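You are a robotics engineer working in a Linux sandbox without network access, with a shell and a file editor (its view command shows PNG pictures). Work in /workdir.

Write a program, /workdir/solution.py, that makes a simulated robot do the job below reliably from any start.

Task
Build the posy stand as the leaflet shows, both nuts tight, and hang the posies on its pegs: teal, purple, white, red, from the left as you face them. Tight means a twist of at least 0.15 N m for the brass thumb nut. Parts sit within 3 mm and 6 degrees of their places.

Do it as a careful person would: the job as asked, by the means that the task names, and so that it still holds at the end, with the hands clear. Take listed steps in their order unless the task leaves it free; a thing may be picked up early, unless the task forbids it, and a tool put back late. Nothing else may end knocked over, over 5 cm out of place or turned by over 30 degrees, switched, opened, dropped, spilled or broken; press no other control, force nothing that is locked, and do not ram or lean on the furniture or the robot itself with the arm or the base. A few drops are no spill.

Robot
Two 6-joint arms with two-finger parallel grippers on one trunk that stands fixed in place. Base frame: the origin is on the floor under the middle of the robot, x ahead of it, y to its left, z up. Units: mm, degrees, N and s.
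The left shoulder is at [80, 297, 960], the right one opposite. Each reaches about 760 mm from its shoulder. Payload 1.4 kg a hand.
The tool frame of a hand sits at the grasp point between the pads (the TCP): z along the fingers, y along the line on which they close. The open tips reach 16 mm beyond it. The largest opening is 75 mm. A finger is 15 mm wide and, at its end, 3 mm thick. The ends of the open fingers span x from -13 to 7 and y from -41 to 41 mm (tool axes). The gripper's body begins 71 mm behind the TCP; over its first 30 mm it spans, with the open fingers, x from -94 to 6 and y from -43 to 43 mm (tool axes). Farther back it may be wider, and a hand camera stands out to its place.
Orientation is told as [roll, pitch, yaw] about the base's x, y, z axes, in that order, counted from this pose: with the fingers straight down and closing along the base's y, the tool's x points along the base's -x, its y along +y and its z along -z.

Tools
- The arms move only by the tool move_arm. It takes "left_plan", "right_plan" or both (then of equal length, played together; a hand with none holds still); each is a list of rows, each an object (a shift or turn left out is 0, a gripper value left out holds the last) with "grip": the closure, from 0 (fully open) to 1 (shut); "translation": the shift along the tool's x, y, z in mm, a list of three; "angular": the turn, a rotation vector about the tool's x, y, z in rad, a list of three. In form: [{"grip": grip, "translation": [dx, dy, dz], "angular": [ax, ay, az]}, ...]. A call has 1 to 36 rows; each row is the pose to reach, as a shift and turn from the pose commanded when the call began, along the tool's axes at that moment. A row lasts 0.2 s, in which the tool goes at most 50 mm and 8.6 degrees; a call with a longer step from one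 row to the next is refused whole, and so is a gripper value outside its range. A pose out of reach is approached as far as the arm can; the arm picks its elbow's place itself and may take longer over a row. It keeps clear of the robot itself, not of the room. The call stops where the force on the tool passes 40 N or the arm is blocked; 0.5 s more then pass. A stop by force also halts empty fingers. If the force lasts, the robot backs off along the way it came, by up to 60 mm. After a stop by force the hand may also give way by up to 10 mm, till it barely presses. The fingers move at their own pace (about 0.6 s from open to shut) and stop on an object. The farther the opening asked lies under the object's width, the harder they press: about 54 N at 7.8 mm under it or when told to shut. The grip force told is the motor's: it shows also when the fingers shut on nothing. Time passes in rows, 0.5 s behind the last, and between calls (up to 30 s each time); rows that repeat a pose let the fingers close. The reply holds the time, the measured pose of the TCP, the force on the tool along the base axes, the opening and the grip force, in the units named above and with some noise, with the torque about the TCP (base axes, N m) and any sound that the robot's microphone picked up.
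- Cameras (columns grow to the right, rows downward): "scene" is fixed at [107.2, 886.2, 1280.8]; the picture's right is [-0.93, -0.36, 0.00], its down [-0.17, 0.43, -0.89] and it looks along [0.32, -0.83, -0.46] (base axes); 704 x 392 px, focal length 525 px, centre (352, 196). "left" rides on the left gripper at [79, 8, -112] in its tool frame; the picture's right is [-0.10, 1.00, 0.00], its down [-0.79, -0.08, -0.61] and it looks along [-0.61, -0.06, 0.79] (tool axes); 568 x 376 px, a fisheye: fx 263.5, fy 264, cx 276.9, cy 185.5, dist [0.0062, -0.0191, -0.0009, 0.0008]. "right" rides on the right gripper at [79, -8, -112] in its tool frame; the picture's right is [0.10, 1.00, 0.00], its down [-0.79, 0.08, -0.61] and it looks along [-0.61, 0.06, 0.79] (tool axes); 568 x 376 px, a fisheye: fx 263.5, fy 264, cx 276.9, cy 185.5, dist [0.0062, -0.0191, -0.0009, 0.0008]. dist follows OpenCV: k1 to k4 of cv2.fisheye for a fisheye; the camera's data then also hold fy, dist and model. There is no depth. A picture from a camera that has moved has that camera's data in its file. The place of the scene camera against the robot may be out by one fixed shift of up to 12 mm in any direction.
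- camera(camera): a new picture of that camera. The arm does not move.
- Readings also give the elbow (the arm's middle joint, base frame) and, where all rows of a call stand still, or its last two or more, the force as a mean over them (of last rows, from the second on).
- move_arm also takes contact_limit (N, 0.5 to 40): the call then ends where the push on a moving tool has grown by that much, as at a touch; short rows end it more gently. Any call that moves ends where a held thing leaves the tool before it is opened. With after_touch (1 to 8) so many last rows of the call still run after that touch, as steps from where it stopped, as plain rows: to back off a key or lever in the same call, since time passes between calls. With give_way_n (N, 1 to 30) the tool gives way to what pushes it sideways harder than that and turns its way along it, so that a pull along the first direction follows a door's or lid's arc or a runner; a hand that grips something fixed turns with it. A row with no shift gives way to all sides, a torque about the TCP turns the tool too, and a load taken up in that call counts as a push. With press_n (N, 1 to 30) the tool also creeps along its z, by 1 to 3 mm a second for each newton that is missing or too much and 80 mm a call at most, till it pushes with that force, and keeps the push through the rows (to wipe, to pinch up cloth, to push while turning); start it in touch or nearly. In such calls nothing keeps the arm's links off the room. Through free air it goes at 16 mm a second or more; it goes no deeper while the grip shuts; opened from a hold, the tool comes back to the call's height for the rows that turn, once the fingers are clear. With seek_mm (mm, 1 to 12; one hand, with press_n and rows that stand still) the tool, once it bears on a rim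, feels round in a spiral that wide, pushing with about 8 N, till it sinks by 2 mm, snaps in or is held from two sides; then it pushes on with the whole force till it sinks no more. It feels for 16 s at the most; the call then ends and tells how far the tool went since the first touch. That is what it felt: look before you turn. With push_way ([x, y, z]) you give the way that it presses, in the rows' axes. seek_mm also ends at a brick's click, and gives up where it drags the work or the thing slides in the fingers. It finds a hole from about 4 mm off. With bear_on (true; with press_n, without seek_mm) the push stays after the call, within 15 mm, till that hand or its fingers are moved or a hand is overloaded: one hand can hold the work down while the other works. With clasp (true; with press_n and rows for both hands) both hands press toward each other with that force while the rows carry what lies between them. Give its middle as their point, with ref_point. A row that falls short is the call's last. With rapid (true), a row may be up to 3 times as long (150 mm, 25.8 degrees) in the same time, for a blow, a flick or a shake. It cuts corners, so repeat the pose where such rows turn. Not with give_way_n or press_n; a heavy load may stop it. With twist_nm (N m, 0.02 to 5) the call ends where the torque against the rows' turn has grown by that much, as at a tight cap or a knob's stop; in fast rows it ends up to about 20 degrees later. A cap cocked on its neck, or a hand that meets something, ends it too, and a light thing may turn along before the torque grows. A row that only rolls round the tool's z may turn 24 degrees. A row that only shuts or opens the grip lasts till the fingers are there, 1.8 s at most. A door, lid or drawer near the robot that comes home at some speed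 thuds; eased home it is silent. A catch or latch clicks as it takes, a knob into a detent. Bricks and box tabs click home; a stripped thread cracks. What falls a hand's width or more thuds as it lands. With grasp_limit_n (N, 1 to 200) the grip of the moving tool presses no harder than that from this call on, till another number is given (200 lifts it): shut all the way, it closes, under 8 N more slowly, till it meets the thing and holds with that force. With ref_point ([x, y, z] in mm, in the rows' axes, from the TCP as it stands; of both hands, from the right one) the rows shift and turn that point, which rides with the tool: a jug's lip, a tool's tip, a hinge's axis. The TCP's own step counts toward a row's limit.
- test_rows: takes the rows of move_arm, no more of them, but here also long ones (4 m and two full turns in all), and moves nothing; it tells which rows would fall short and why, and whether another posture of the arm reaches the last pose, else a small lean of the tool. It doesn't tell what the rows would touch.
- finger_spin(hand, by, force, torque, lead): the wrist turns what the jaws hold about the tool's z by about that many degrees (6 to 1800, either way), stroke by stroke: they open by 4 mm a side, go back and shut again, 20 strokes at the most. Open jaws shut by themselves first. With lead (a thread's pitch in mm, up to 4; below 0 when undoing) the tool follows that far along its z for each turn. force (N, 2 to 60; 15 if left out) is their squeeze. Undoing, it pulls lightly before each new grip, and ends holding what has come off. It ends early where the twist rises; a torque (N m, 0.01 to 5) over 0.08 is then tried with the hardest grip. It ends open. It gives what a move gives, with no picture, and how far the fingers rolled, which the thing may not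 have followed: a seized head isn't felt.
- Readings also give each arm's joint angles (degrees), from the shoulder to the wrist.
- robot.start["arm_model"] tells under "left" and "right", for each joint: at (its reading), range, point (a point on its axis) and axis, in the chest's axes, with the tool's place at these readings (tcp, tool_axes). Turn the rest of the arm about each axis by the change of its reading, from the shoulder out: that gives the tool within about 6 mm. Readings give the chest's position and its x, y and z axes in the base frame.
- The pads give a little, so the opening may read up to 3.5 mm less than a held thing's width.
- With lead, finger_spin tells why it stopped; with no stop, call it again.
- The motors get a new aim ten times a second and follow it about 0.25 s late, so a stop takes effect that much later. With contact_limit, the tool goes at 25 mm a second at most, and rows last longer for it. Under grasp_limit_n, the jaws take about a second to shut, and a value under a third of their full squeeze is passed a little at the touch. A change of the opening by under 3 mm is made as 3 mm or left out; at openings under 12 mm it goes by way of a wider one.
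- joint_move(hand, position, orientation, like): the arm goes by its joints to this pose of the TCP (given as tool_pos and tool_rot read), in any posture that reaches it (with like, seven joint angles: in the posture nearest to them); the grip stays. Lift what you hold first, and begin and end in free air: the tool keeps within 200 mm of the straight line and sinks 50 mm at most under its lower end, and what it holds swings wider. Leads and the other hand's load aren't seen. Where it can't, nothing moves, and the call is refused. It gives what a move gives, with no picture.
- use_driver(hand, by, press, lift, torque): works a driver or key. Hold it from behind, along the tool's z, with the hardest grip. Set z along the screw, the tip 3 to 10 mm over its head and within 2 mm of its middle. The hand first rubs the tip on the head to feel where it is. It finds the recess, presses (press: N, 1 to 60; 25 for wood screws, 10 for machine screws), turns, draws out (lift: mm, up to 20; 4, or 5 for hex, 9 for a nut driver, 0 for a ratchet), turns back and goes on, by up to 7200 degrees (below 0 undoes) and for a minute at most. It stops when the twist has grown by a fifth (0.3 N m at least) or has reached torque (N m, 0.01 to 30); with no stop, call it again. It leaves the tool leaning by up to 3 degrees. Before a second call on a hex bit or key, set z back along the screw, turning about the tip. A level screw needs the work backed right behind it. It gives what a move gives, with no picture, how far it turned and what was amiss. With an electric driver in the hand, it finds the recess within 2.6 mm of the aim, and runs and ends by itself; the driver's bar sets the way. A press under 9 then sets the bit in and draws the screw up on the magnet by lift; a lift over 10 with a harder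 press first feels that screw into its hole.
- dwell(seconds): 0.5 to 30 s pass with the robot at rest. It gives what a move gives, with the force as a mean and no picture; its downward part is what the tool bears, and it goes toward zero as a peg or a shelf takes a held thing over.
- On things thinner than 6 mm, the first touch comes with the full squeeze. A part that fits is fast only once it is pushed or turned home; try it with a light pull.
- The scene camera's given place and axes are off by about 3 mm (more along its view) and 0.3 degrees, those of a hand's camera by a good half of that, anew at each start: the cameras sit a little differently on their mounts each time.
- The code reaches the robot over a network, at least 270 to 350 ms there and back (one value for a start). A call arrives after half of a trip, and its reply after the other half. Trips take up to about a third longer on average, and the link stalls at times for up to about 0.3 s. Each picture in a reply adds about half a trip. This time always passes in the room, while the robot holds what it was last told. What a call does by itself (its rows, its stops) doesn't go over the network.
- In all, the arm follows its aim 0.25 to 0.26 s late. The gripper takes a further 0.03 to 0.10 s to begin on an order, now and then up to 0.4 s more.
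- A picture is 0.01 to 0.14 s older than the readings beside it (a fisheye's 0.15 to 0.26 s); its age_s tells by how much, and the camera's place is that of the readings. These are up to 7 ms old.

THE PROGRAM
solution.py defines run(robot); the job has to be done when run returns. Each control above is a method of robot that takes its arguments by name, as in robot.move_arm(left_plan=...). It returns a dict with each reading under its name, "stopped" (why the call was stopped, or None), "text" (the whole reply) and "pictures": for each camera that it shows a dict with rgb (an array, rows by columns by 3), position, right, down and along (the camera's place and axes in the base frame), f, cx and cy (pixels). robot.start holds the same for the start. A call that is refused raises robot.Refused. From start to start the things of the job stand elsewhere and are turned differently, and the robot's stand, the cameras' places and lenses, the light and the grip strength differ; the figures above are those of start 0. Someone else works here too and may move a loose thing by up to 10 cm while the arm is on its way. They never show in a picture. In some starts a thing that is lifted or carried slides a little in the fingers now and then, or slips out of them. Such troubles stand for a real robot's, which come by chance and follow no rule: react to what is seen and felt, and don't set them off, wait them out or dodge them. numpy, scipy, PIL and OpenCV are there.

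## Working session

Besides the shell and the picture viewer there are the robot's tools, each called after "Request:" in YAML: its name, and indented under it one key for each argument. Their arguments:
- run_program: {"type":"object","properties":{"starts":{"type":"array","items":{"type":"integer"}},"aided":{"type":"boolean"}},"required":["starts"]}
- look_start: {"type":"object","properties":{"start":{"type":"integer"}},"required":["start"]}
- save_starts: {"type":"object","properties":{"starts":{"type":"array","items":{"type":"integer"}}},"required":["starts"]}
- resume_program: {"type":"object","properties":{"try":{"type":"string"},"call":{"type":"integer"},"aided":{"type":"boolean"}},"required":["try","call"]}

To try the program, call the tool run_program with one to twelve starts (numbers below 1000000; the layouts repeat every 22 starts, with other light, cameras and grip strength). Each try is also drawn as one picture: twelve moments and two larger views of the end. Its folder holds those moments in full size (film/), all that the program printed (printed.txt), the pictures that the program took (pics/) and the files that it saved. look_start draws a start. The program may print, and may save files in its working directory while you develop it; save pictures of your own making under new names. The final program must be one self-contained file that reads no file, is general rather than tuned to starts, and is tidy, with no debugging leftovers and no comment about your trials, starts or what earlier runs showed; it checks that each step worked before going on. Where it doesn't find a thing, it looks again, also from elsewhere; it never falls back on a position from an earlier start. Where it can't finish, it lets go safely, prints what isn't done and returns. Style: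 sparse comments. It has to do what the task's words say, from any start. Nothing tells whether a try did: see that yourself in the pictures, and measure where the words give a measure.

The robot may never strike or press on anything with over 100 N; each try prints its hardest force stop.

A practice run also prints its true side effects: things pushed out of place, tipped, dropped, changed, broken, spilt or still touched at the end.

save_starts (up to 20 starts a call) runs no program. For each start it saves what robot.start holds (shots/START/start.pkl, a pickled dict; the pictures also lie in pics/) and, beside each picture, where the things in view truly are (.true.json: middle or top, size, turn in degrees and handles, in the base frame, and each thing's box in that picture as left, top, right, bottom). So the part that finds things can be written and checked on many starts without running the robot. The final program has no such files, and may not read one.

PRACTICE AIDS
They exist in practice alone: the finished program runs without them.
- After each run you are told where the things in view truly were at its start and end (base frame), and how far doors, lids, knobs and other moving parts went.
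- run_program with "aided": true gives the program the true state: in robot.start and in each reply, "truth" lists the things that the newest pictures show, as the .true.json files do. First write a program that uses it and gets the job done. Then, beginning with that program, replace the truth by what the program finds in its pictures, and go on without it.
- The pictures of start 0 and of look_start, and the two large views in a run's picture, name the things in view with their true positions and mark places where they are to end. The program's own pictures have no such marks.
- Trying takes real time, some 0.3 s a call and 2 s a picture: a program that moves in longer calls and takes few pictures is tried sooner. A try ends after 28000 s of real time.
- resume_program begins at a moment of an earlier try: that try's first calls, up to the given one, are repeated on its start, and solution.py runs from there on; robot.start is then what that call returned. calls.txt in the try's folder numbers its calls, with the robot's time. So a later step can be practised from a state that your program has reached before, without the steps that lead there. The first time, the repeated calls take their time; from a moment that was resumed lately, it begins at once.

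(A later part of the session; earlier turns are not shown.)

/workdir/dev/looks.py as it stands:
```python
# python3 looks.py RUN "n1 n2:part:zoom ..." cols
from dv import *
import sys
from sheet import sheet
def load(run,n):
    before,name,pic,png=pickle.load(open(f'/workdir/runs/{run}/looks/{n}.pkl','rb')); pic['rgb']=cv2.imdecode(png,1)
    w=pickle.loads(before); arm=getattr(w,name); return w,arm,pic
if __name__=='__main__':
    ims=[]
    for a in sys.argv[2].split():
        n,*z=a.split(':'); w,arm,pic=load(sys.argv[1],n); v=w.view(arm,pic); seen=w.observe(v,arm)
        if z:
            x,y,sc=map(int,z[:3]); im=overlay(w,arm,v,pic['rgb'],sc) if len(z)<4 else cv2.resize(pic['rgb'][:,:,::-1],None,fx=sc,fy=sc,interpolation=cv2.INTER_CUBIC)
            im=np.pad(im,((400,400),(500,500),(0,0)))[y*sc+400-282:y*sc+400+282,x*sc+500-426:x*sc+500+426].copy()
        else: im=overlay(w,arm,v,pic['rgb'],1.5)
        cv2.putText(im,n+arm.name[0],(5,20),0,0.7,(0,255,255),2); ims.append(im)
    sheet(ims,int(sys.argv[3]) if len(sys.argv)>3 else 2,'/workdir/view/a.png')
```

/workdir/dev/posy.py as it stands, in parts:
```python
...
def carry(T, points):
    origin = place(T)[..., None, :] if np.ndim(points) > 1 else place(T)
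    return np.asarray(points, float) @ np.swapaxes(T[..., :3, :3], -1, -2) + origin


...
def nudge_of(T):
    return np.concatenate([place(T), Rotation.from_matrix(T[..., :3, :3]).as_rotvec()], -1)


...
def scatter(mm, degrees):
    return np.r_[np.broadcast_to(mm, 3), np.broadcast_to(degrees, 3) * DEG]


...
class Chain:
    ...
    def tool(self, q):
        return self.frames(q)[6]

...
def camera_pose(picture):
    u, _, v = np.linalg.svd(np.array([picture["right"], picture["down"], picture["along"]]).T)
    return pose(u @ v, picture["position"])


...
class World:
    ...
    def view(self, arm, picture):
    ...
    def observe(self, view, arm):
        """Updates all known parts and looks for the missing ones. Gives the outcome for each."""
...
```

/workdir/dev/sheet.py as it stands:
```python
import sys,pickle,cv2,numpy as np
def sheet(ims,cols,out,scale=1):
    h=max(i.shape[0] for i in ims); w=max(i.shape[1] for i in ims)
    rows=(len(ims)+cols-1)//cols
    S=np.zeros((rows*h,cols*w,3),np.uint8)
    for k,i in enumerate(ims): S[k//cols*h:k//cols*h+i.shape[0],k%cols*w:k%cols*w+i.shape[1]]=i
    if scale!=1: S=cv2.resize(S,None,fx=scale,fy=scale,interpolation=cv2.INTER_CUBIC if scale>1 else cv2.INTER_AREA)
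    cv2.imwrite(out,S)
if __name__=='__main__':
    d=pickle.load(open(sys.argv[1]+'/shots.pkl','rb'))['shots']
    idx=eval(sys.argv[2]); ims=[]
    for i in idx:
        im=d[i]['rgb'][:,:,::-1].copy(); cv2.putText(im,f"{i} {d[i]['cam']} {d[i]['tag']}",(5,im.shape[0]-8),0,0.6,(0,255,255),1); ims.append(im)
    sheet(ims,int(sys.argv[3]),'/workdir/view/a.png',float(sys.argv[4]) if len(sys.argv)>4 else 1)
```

Request:
resume_program:
  try: "021_start4"
  call: 193

```text
start 4: the program ran to its end; ended at 594 s after 40 calls; force stops 0; side effects: ps rail is still touched; picture: runs/022_start4/film.png
truly, at the start (base frame, mm): stand base middle [557.0, -4.0, 753.0], turned -80.0 degrees; square post middle [498.0, 206.0, 751.0], turned -94.0 degrees; square post middle [545.0, 306.0, 751.0], turned -97.0 degrees; peg rail middle [407.0, 8.0, 751.0], turned -88.0 degrees; teal posy middle [504.0, -319.0, 751.0], turned -97.0 degrees; purple posy middle [300.0, -302.0, 751.0], turned -90.0 degrees; white posy middle [284.0, -224.0, 751.0], turned -86.0 degrees; red posy middle [559.0, -227.0, 751.0], turned -76.0 degrees; brass thumb nut middle [312.0, -12.0, 747.0], turned -15.0 degrees; brass thumb nut middle [242.0, -68.0, 747.0], turned -104.0 degrees
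truly, at the end (base frame, mm): stand base middle [437.0, 62.0, 753.0], turned -91.0 degrees; square post middle [435.0, -73.0, 861.0], turned -180.0 degrees; square post middle [438.0, 197.0, 861.0], turned -91.0 degrees; peg rail middle [420.0, 63.0, 952.0], turned -90.0 degrees; teal posy middle [504.0, -319.0, 751.0], turned -97.0 degrees; purple posy middle [300.0, -302.0, 751.0], turned -90.0 degrees; white posy middle [284.0, -224.0, 751.0], turned -86.0 degrees; red posy middle [559.0, -227.0, 751.0], turned -76.0 degrees; brass thumb nut middle [312.0, -12.0, 747.0], turned -15.0 degrees; brass thumb nut middle [242.0, -68.0, 747.0], turned -104.0 degrees; red berry cluster middle [522.0, 467.0, 766.0], turned 169.0 degrees; teal succulent middle [600.0, 467.0, 765.0], turned -117.0 degrees; cream rose middle [522.0, 543.0, 766.0], turned 132.0 degrees; posy stand leaflet middle [823.0, -111.0, 873.0], turned -90.0 degrees; drilled board middle [600.0, 505.0, 749.0], turned -90.0 degrees; cream rose middle [600.0, 543.0, 766.0], turned -154.0 degrees
[198 515] SETBACK in confirm : the rail isn't where it was
[223 572] ends [array([-1.7, -1.5,  2.3]), array([-1.2, -1.1, 12.8])]
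[223 572] MARK rail_over
[224 578] ends [array([ 1.7,  0.3, -6.9]), array([0.8, 0.8, 6.3])]
[226 578] ends [array([-0.3, -0.3, -7.5]), array([-1. ,  0.4,  6.3])]
[227 583] ends [array([  0.2,   0.2, -11.3]), array([ 0.5,  0.5, -9.6])]
[229 583] ends [array([ -1.1,  -0.6, -10.9]), array([-0.8, -0.3, -9.1])]
[230 590] ends [array([  0.9,   1.1, -35.1]), array([  0.5,   1.4, -35.4])]
[231 592] ends [array([  0.3,   0.9, -35. ]), array([  0.5,   1.2, -35.3])]
[233 592] ends [array([ -1.1,   0.1, -34.7]), array([ -0.9,   0.4, -34.7])]
[233 592] MARK rail_down
[233 592] END cpu 13
```

```bash
cd /workdir/dev; export OMP_NUM_THREADS=1 OPENBLAS_NUM_THREADS=1; cat > q2.py <<'E'
from looks import *
import os
run=sys.argv[1]
for n in sorted(int(f[:-4]) for f in os.listdir(f'/workdir/runs/{run}/looks')):
    w,arm,pic=load(run,n)
    d=nudge_of(inv(arm.chain.tool(arm.q))@camera_pose(pic)@inv(arm.camera.local))/scatter(1,1)
    def ends(): return [(carry(inv(w.base.pose),carry(w.rail.pose,s*SPAN*X))-(s*SPAN,0,236)).round(1) for s in (1,-1)]+[(carry(inv(w.base.pose),carry(p.pose,STUD_TIP*X))).round(1) for p in w.posts]
    a=ends(); v=w.view(arm,pic); b=ends(); seen=w.observe(v,arm)
    print(n,arm.name,d,'|',*a[:2],'->',*ends(),[(p.name,round(p.edge.match,2)) for p in seen if seen[p]])
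E
python3 q2.py 022_start4 | sed 's/np.float64//g' | tail -16; python3 looks.py 022_start4 "222 223 232 233" 2
```

```text
198 right [ 0.38  0.99 -1.    0.01  0.   -0.06] | [ -83.5 -182.2 -235.9] [ -77.5 -125.9 -235.8] -> [ -83.2 -182.3 -235.8] [ -77.3 -126.2 -235.8] [135.3   0.6 236. ] [-134.7   -0.2  236.5] [('base', (0.71)), ('post', (0.93))]
201 right [ 0.5   1.03 -1.1   0.04  0.04 -0.02] | [-146.1 -142.5 -235.7] [-140.3  -86.7 -236. ] -> [-145.4 -142.7 -235.6] [-139.6  -86.8 -236. ] [135.4   0.6 236. ] [-134.7   -0.2  236.5] [('base', (0.68)), ('rail', (0.9)), ('post', (0.88))]
210 right [ 0.46  1.31 -0.74  0.    0.06 -0.02] | [ 0.1 -0.5 25.9] [ 0.1 -0.2 26. ] -> [-0.5 -2.8 25.9] [-0.5 -1.6 26.6] [135.4   0.6 236. ] [-134.7   -0.2  236.5] [('base', (1.0)), ('rail', (0.77))]
211 left [ 0.23  0.36 -0.3   0.02  0.02  0.  ] | [-0.5 -2.8 25.9] [-0.5 -1.6 26.6] -> [-0.9 -2.6 25.9] [-0.9 -1.  26.5] [135.4   0.6 236. ] [-134.8   -0.2  236.5] [('rail', (0.79)), ('post', (0.87))]
214 right [ 0.26  1.33 -0.74 -0.08  0.04 -0.02] | [ 0.7 -0.4 14.3] [0.9 0.3 5.1] -> [ 1.4 -1.5 14.8] [ 1.5 -1.   5.4] [135.4   0.6 236. ] [-134.8   -0.2  236.5] [('base', (0.94)), ('rail', (0.8))]
215 left [ 0.18  0.25 -0.25  0.03  0.01  0.02] | [ 1.4 -1.5 14.8] [ 1.5 -1.   5.4] -> [ 2.2 -1.4 14.7] [ 2.3 -0.9  5.2] [135.4   0.6 236. ] [-134.8   -0.2  236.6] [('rail', (0.78)), ('post', (0.94))]
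218 right [ 0.33  1.34 -0.94 -0.01 -0.01 -0.04] | [ 0.3  0.6 13.9] [0.5 0.1 3.2] -> [ 1.1 -0.6 14.5] [ 1.3 -1.5  3.8] [135.4   0.6 236. ] [-134.8   -0.2  236.6] [('base', (0.99)), ('rail', (0.79))]
219 left [ 0.13  0.3  -0.2  -0.05  0.01 -0.03] | [ 1.1 -0.6 14.5] [ 1.3 -1.5  3.8] -> [ 1.  -0.5 14.4] [ 1.2 -1.5  3.7] [135.4   0.6 236. ] [-134.8   -0.2  236.6] [('rail', (0.79)), ('post', (0.91))]
222 right [-0.43  1.95 -0.33 -0.02  0.03 -0.06] | [ 1.5  1.2 12.3] [1.7 0.2 2.4] -> [ 1.4 -0.5 12.9] [ 1.6 -1.9  2.9] [135.4   0.6 236. ] [-134.8   -0.2  236.6] [('base', (0.98)), ('rail', (0.77))]
223 left [ 0.04  0.29 -0.26 -0.05  0.01 -0.02] | [ 1.4 -0.5 12.9] [ 1.6 -1.9  2.9] -> [ 1.5 -0.5 12.8] [ 1.7 -1.8  2.8] [135.4   0.6 236. ] [-134.8   -0.2  236.6] [('rail', (0.73)), ('post', (0.95))]
225 left [ 0.16  0.21 -0.27 -0.05  0.01 -0.01] | [-0.4  1.4  6.3] [-0.1  1.5 -6.4] -> [-0.3  1.3  6. ] [-0.   1.3 -6.9] [135.4   0.6 236. ] [-134.8   -0.2  236.6] [('rail', (0.77)), ('post', (0.92))]
226 right [ 0.27  1.61 -0.4  -0.07  0.08  0.02] | [-0.3  1.3  6. ] [-0.   1.3 -6.9] -> [ 0.1 -0.4  6.3] [ 0.4 -0.5 -6.9] [135.4   0.6 236. ] [-134.8   -0.2  236.6] [('base', (1.0)), ('rail', (0.77))]
228 left [ 0.16  0.33 -0.27 -0.04  0.01 -0.01] | [-0.1  1.1 -9.6] [ -0.1  -0.1 -10.7] -> [ 0.1  1.2 -9.6] [  0.1  -0.  -10.7] [135.4   0.6 236. ] [-134.9   -0.2  236.6] [('rail', (0.74)), ('post', (0.88))]
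229 right [ 0.25  1.17 -0.7   0.01  0.03  0.01] | [ 0.1  1.2 -9.6] [  0.1  -0.  -10.7] -> [ 0.7 -0.2 -9.1] [  0.7  -1.3 -10.3] [135.4   0.6 236. ] [-134.8   -0.2  236.6] [('base', (0.99)), ('rail', (0.78))]
232 left [ 0.12  0.4  -0.21 -0.05  0.   -0.  ] | [ -0.8   1.1 -35.3] [ -0.8   0.1 -34.5] -> [ -0.8   1.1 -35.4] [ -0.8   0.1 -34.7] [135.4   0.6 236. ] [-134.9   -0.2  236.6] [('rail', (0.77)), ('post', (0.73))]
233 right [ 0.28  1.29 -0.96  0.    0.06 -0.01] | [ -0.8   1.1 -35.4] [ -0.8   0.1 -34.7] -> [  0.   -0.4 -34.7] [  0.   -1.4 -34.2] [135.4   0.6 236. ] [-134.9   -0.2  236.6] [('base', (1.0)), ('rail', (0.69))]
```

View /workdir/view/a.png

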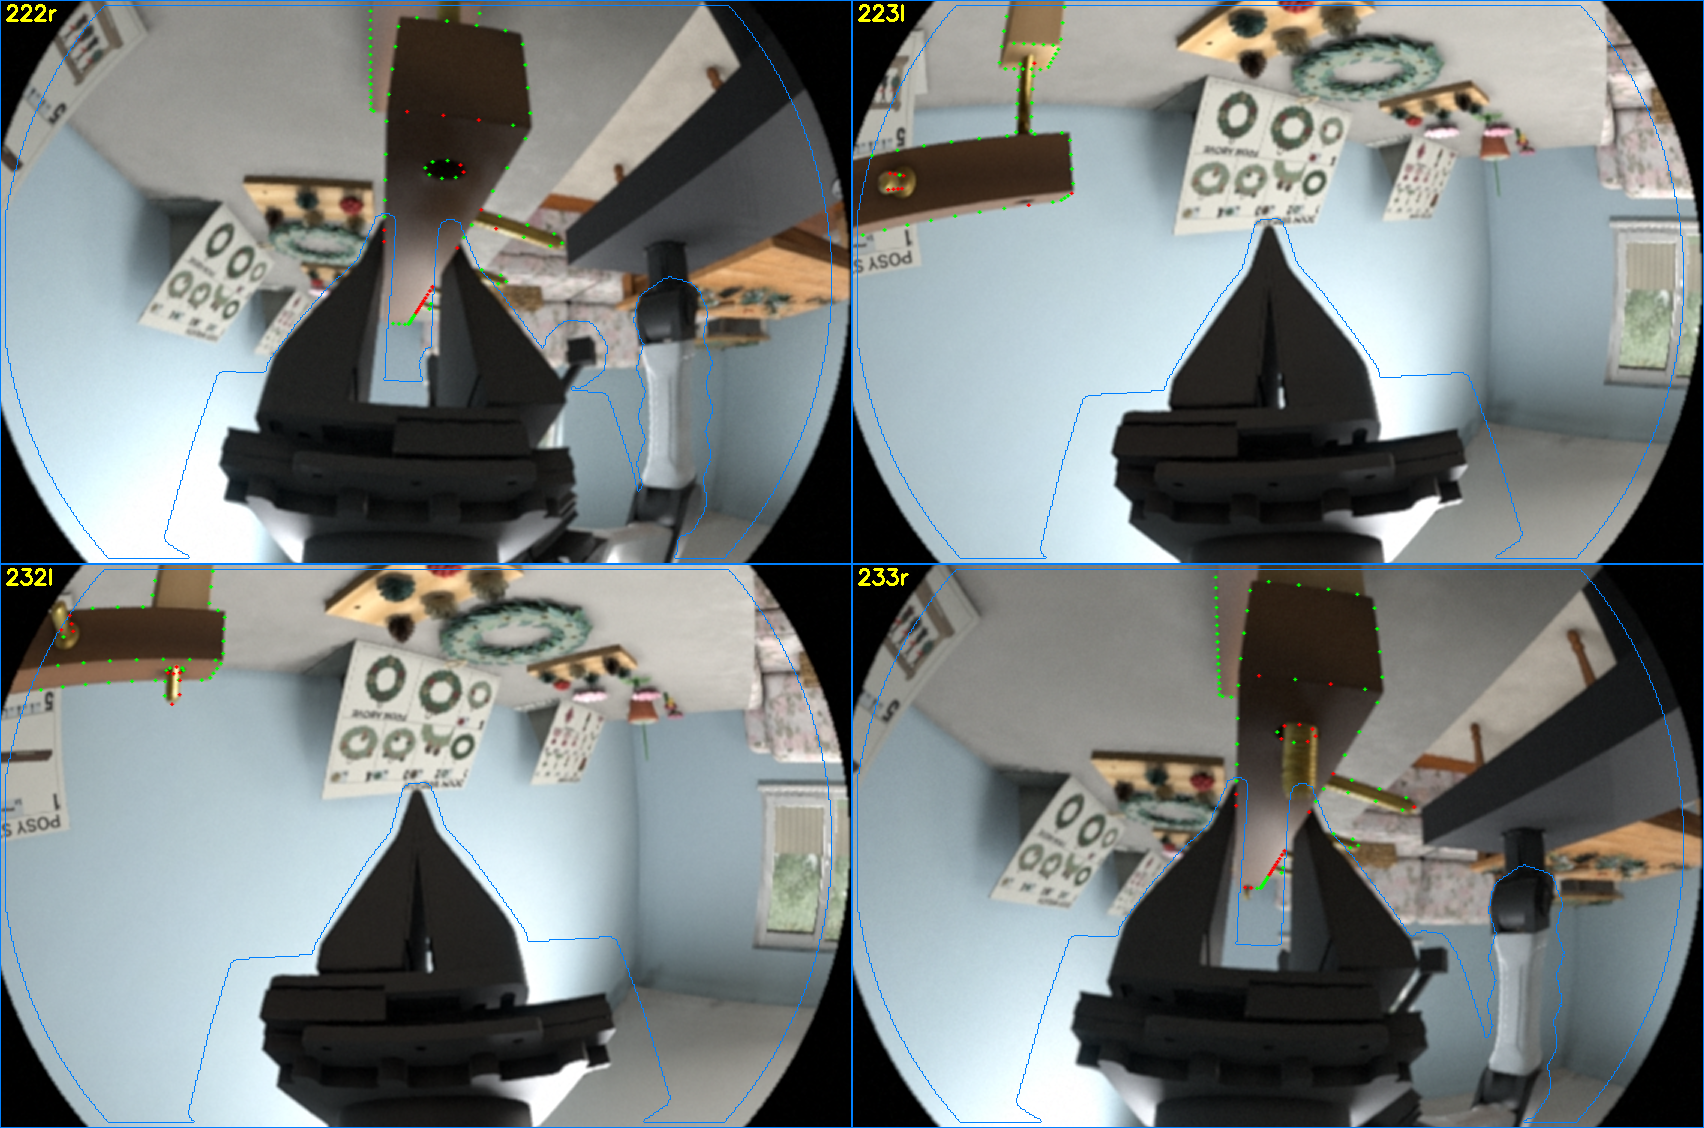

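```bash
cd /workdir/dev; wc -l src/*.py *.py; cat src/a_geometry.py src/b_shapes.py
```

```text
   177 src/a_geometry.py
   146 src/b_shapes.py
   185 src/c_vision.py
   165 src/d_filter.py
   176 src/e_search.py
   211 src/f_motion.py
   242 src/g_handling.py
   217 src/h_job.py
    73 ba0.py
    82 ba1.py
     9 ba2.py
     8 build.py
    37 cam.py
    34 dv.py
    69 e1.py
   134 e2.py
     2 edit.py
    57 fake.py
    92 fit0.py
   120 fit1.py
    50 geo.py
    62 harness.py
    34 kin.py
     9 kin2.py
    11 kin3.py
    15 kin4.py
    31 lay.py
    17 looks.py
     7 m1.py
  1519 posy.py
    11 q1.py
     9 q2.py
    36 rb.py
    14 sheet.py
    25 t1.py
    12 t2.py
    10 t3.py
     6 t4.py
     9 t5.py
    13 t6.py
    25 t7.py
    18 t8.py
    25 t9.py
    15 top.py
  4219 total
"""Builds the posy stand and hangs the posies on it.

Edge models of the parts are fitted to the hand cameras' pictures. One Kalman filter holds the
parts' poses and the arms' calibration, and all moves are planned on that estimate.
Lengths are in mm; poses are 4x4 matrices, singly or in stacks.
"""
from functools import lru_cache
from itertools import product
from types import SimpleNamespace

import cv2
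import numpy as np
from numpy.linalg import inv, norm
from scipy.spatial.transform import Rotation

X, Y, Z = np.eye(3)
DEG = np.pi / 180
TABLE = 740.0


# Geometry

def unit(v):
    return v / np.maximum(norm(v, axis=-1, keepdims=True), 1e-12)


def pose(R=np.eye(3), p=(0, 0, 0)):
    T = np.tile(np.eye(4), np.broadcast_shapes(np.shape(R)[:-2], np.shape(p)[:-1]) + (1, 1))
    T[..., :3, :3], T[..., :3, 3] = R, p
    return T


def shift(x=0.0, y=0.0, z=0.0):
    return pose(p=np.stack(np.broadcast_arrays(x, y, z), -1))


def spin(axis, degrees):
    K, a = np.cross(np.eye(3), axis), np.asarray(degrees)[..., None, None] * DEG
    return pose(np.eye(3) + np.sin(a) * K + (1 - np.cos(a)) * (K @ K))


def about(point, axis, degrees):
    return pose(p=point) @ spin(axis, degrees) @ pose(p=-np.asarray(point))


def place(T):
    return T[..., :3, 3]


def carry(T, points):
    origin = place(T)[..., None, :] if np.ndim(points) > 1 else place(T)
    return np.asarray(points, float) @ np.swapaxes(T[..., :3, :3], -1, -2) + origin


def nudge(d):
    d = np.array(d, float)
    return pose(Rotation.from_rotvec(d[..., 3:]).as_matrix(), d[..., :3])


def nudge_of(T):
    return np.concatenate([place(T), Rotation.from_matrix(T[..., :3, :3]).as_rotvec()], -1)


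def twists(T):
    """Maps small motions in the frame T to twists about the world's origin."""
    A = np.zeros((6, 6))
    A[:3, :3] = A[3:, 3:] = T[:3, :3]
    A[:3, 3:] = np.cross(place(T), T[:3, :3].T).T
    return A


def blend(A, B, shares):
    return A @ nudge(np.multiply.outer(shares, nudge_of(inv(A) @ B)))


def gap(A, B):
    """Distance and angle in degrees between two poses."""
    d = nudge_of(inv(A) @ B)
    return norm(d[..., :3], axis=-1), norm(d[..., 3:], axis=-1) / DEG


def yaw_of(T):
    return np.arctan2(T[..., 1, 0], T[..., 0, 0]) / DEG


def wrap(degrees, period=360.0):
    return (degrees + period / 2) % period - period / 2


def hand_pose(p, yaw=0.0, pitch=0.0, roll=0.0):
    return pose(p=p) @ spin(Z, yaw) @ spin(Y, pitch) @ spin(X, roll) @ spin(Y, 180)


def scatter(mm, degrees):
    return np.r_[np.broadcast_to(mm, 3), np.broadcast_to(degrees, 3) * DEG]


def grid(*axes):
    return np.stack(np.meshgrid(*axes, indexing="ij"), -1).reshape(-1, len(axes)).astype(float)


def box(lo, hi):
    return np.array([lo, hi], float)


def corners(bounds):
    return grid(*bounds.T)


def box_distance(points, bounds):
    d = np.maximum(bounds[0] - points, points - bounds[1])
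    return norm(np.maximum(d, 0), axis=-1) + np.minimum(d.max(-1), 0)


def crosses(starts, ends, bounds, grow=0.0):
    step = ends - starts
    step = np.where(np.abs(step) < 1e-9, 1e-9, step)
    a, b = (bounds[0] - grow - starts) / step, (bounds[1] + grow - starts) / step
    enter, leave = np.minimum(a, b).max(-1), np.maximum(a, b).min(-1)
    return (enter < leave) & (leave > 0) & (enter < 1)


class Chain:
    """Kinematics of one arm: base yaw, shoulder, elbow, wrist pitch, wrist yaw, roll."""
    LINKS = np.array([[0, 0, 0], [20, 0, 0], [0, 0, 264], [245, 0, 60], [74, 0, 0], [0, 0, 0]], float)
    AXES = np.array([Z, Y, Y, Y, Z, X])
    TOOL = shift(166.25, 0, -44) @ spin(Y, 90)
    LOW = np.array([-140, -88, -88, -88, -88, -118]) * DEG
    HIGH = np.array([140, 118, 85, 88, 88, 118]) * DEG
    MASSES = ((1, (0, 0, 132), 1.4), (2, (122, 0, 30), 1.0), (3, (37, 0, 0), 0.45),
              (4, (36, 0, 0), 0.4), (6, (-40, 0, -90), 0.7))
    STIFFNESS = np.array([80, 80, 80, 10, 10, 10]) * 1e3

    def __init__(self, root):
        self.root = np.array(root, float)

    def frames(self, q):
        T, out = pose(p=self.root), []
        for i, (link, axis) in enumerate(zip(self.LINKS, self.AXES)):
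            T = T @ pose(p=link) @ spin(axis, q[..., i] / DEG)
            out.append(T)
        return np.array(out + [T @ self.TOOL])

    def tool(self, q):
        return self.frames(q)[6]

    def screws(self, frames):
        axes = np.einsum("nij,nj->ni", frames[:6, :3, :3], self.AXES)
        return np.r_[np.cross(place(frames[:6]), axes).T, axes.T]

    def torques(self, frames, point, force):
        return self.screws(frames).T @ np.r_[force, np.cross(point, force)]

    def weights(self, q):
        """Gravity's torque on each joint in N m."""
        frames = self.frames(q)
        return sum(self.torques(frames, carry(frames[link], p), -9.81e-3 * kg * Z) * (np.arange(6) <= link)
                   for link, p, kg in self.MASSES)

    def solve(self, T, offsets=0.0):
        """Joint angles for a tool pose, and the room to the nearest limit in degrees."""
        w = carry(T, (-44, 0, -166.25)) - self.root
        yaw = np.arctan2(w[..., 1], w[..., 0])
        R = spin(Z, -yaw / DEG) @ T
        dip = np.arctan2(-R[..., 2, 2], R[..., 0, 2])
        bend = np.arcsin(np.clip(R[..., 1, 2], -1, 1))
        s, c = np.sin(dip), np.cos(dip)
        roll = np.arctan2(s * R[..., 0, 1] + c * R[..., 2, 1], -s * R[..., 0, 0] - c * R[..., 2, 0])
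        r, h = np.hypot(w[..., 0], w[..., 1]) - 20 - 74 * c, w[..., 2] + 74 * s
        upper, fore, d = 264.0, np.hypot(245, 60), np.hypot(r, h)
        at_shoulder = np.arccos(np.clip((upper ** 2 + d * d - fore ** 2) / (2 * upper * d), -1, 1))
        at_elbow = np.arccos(np.clip((upper ** 2 + fore ** 2 - d * d) / (2 * upper * fore), -1, 1))
        shoulder = np.arctan2(r, h) - at_shoulder
        elbow = np.pi / 2 - at_elbow + np.arctan2(60, 245)
        q = np.stack([yaw, shoulder, elbow, dip - shoulder - elbow, bend, roll], -1) - offsets
        room = np.minimum(q - self.LOW, self.HIGH - q).min(-1) / DEG
        return q, np.minimum(room, (upper + fore - 4 - d) / 2)


# Shapes

RIM, CREASE, HOLE = range(3)
SPAN, BASE_TOP, RAIL_TOP, NUT_TOP = 135.0, 26.0, 22.0, 14.0
TENON, SHOULDER, STUD_TIP = 19.5, 194.4, 229.5
PEGS = (-90.0, -30.0, 30.0, 90.0)
PEG_ROOT, PEG_TIP = np.array([0, -11, 11.0]), np.array([0, -44, 17.6])
RING, RING_RADIUS, RING_WIRE = 53.6, 12.3, 1.9
COLOURS = ("teal", "purple", "white", "red")


class Outline:
    """Points on a part's edges as seen from an eye, with their tangent and inward directions."""

    def __init__(self, eye):
        self.eye, self.rows, self.blocks = eye, [], []

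    def add(self, points, steps, inward, sort, seen=True):
        columns = [np.broadcast_to(v, points.shape) for v in (points, steps, inward)]
        self.rows.append(np.column_stack(columns + [np.full(len(points), sort)])
                         [np.broadcast_to(seen, len(points))])

    def line(self, p, q, inward, sort, count):
        pad = min(0.25, 3 / norm(q - p))
        self.add(p + np.outer(np.linspace(pad, 1 - pad, count), q - p), (q - p) / count, inward, sort)

    def block(self, bounds, counts, open_end=None):
        self.blocks.append(bounds)
        for a, i, j in product(range(3), (0, 1), (0, 1)):
            b, c = (a + 1) % 3, (a + 2) % 3
            p = bounds[0].copy()
            p[b], p[c] = bounds[i, b], bounds[j, c]
            q = p.copy()
            q[a] = bounds[1, a]
            faces = np.eye(3)[[b, c]] * [[2 * i - 1], [2 * j - 1]]
            facing = faces @ unit(self.eye - (p + q) / 2)
            if facing.max() > 0 and not 0 < facing.min() < 0.12 and not p[0] == q[0] == open_end:
                self.line(p, q, -faces.sum(0), CREASE if facing.min() > 0 else RIM, counts[a])

    def circle(self, count):
        a = np.arange(count) * 2 * np.pi / count
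        out = np.c_[np.cos(a), np.sin(a), 0 * a]
        return out, np.cross(Z, out) * 2 * np.pi / count

    def bore(self, centre, radius):
        out, steps = self.circle(8)
        self.add(centre + radius * out, radius * steps, -out, HOLE, self.eye[2] > centre[2] + 0.3 * norm(self.eye - centre))

    def rod(self, p, q, radius, count, tip=True):
        along = unit(q - p)
        side = unit(np.cross(along, self.eye - p))
        for s in (-1, 1):
            self.line(p + s * radius * side, q + s * radius * side, -s * side, RIM, count)
        if tip:
            facing = along @ unit(self.eye - q)
            far = unit(np.cross(side, along)) * -np.sign(facing * (np.cross(side, along) @ (self.eye - q)))
            self.add((q + 0.7 * radius * far)[None], 2 * radius * side, -along, RIM, abs(facing) < 0.8)

    def result(self):
        rows = np.vstack(self.rows)
        for bounds in self.blocks:
            rows = rows[~crosses(rows[:, :3], self.eye, bounds, -0.3)]
        return rows[:, :3], rows[:, 3:6], rows[:, 6:9], rows[:, 9].astype(int)


def draw_base(o):
    o.block(BASE.solids[0], (30, 10, 3))
    square = 7.3 * np.array([[-1, -1, 0], [1, -1, 0], [1, 1, 0], [-1, 1, 0]])
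    for x, i in product((-SPAN, SPAN), range(4)):
        centre, p, q = np.array([x, 0, BASE_TOP]), square[i - 1], square[i]
        if o.eye[2] > BASE_TOP + 0.15 * norm(o.eye - centre):
            o.line(centre + p, centre + q, -p - q, HOLE, 3)


def draw_post(o):
    o.block(POST.solids[0], (22, 5, 5))
    o.block(POST.solids[1], (4, 3, 3), open_end=TENON)
    o.rod(SHOULDER * X, STUD_TIP * X, 3.0, 6)


def draw_rail(o):
    o.block(RAIL.solids[0], (30, 4, 4))
    for x in (-SPAN, SPAN):
        o.bore(np.array([x, 0, RAIL_TOP]), 3.6)
    for x in PEGS:
        o.rod(PEG_ROOT + x * X, PEG_TIP + x * X, 2.0, 4)


def draw_nut(o):
    radius = 11.9
    out, steps = o.circle(24)
    front = out @ o.eye > radius
    for z, facing in ((NUT_TOP, o.eye[2] > NUT_TOP), (3.5, o.eye[2] < 3.5)):
        o.add(radius * out + z * Z, radius * steps, -out if facing else (NUT_TOP / 2 - z) * Z, RIM, front != facing)
    if norm(o.eye[:2]) > 0.4 * abs(o.eye[2]):
        o.rod(3.5 * Z, NUT_TOP * Z, radius, 4, tip=False)
    o.bore(NUT_TOP * Z, 2.75)


def draw_posy(o):
    out, steps = o.circle(20)
    points = RING * X + RING_RADIUS * out
    side = unit(np.cross(steps, o.eye - points))
    for s in (-1, 1):
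        o.add(points + s * RING_WIRE * side, RING_RADIUS * steps, -s * side, RIM, out[:, 0] > -0.7)
    o.rod(10 * X, 38 * X, 6.0, 7, tip=False)


class Kind:
    """rest is the origin's height when the part lies; extras are the thin bits around its solids."""

    def __init__(self, name, draw, rest, width, weight, solids, extras=()):
        self.name, self.draw, self.rest, self.width, self.weight = name, draw, rest, width, weight
        self.middle = solids[0].mean(0)
        self.solids, self.boxes = solids, solids + list(extras)
        self.cloud = np.vstack([grid(*(np.linspace(lo, hi, 2 + int((hi - lo) / 18)) for lo, hi in b.T))
                                for b in self.boxes])


BASE = Kind("base", draw_base, 0, 90, 4.8, [box((-160, -45, 0), (160, 45, BASE_TOP))])
POST = Kind("post", draw_post, 11, 22, 0.66,
             [box((TENON, -11, -11), (SHOULDER, 11, 11)), box((0, -7, -7), (TENON, 7, 7))],
             [box((SHOULDER, -3, -3), (STUD_TIP, 3, 3))])
RAIL = Kind("rail", draw_rail, 0, 22, 1.0, [box((-152, -11, 0), (152, 11, RAIL_TOP))],
             [box((x - 2, -44, 9), (x + 2, -11, 20)) for x in PEGS])
NUT = Kind("nut", draw_nut, 0, 23, 0.3, [box((-10.5, -10.5, 0), (10.5, 10.5, NUT_TOP))])
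POSY = Kind("posy", draw_posy, 11, 12, 0.15, [box((-69, -22, -11), (-15, 22, 11)), box((-15, -12, -9), (6, 12, 9))],
             [box((6, -6, -6), (40, 6, 6)), box((40, -14, -2), (68, 14, 2))])

# A finger's sections: z, its back edge's x, its thickness.
FINGER = np.array([[16, -8, 3], [8, -13, 3.5], [-2, -20, 5], [-12, -27, 7], [-27, -36, 14],
                   [-43, -45, 20], [-55, -53, 24], [-68, -60, 24]])
PALM = grid(np.linspace(-94, 6, 5), np.linspace(-46, 46, 7), (-61, -80, -101))
# Balls round the rest of the arm: frame, centre, radius.
BALLS = np.array([[1, 0, 0, z, 48] for z in (0, 65, 130, 195, 264)]
                 + [[2, x, 0, 60, 42] for x in (50, 100, 150, 200, 245)]
                 + [[3, 70, 0, z, 42] for z in (0, 40)]
                 + [[6, -44, 0, z, 36] for z in (-120, -150)]
                 + [[6, x, 0, -118, 9] for x in (10, 30, 50)] + [[6, 82, 0, -118, 24]], float)


def finger(side, opening, sections=FINGER):
    return np.array([[x, side * (opening / 2 + y), z] for z, back, thick in sections
                     for x in (6, (6 + back) / 2, back) for y in (0, thick)])
```

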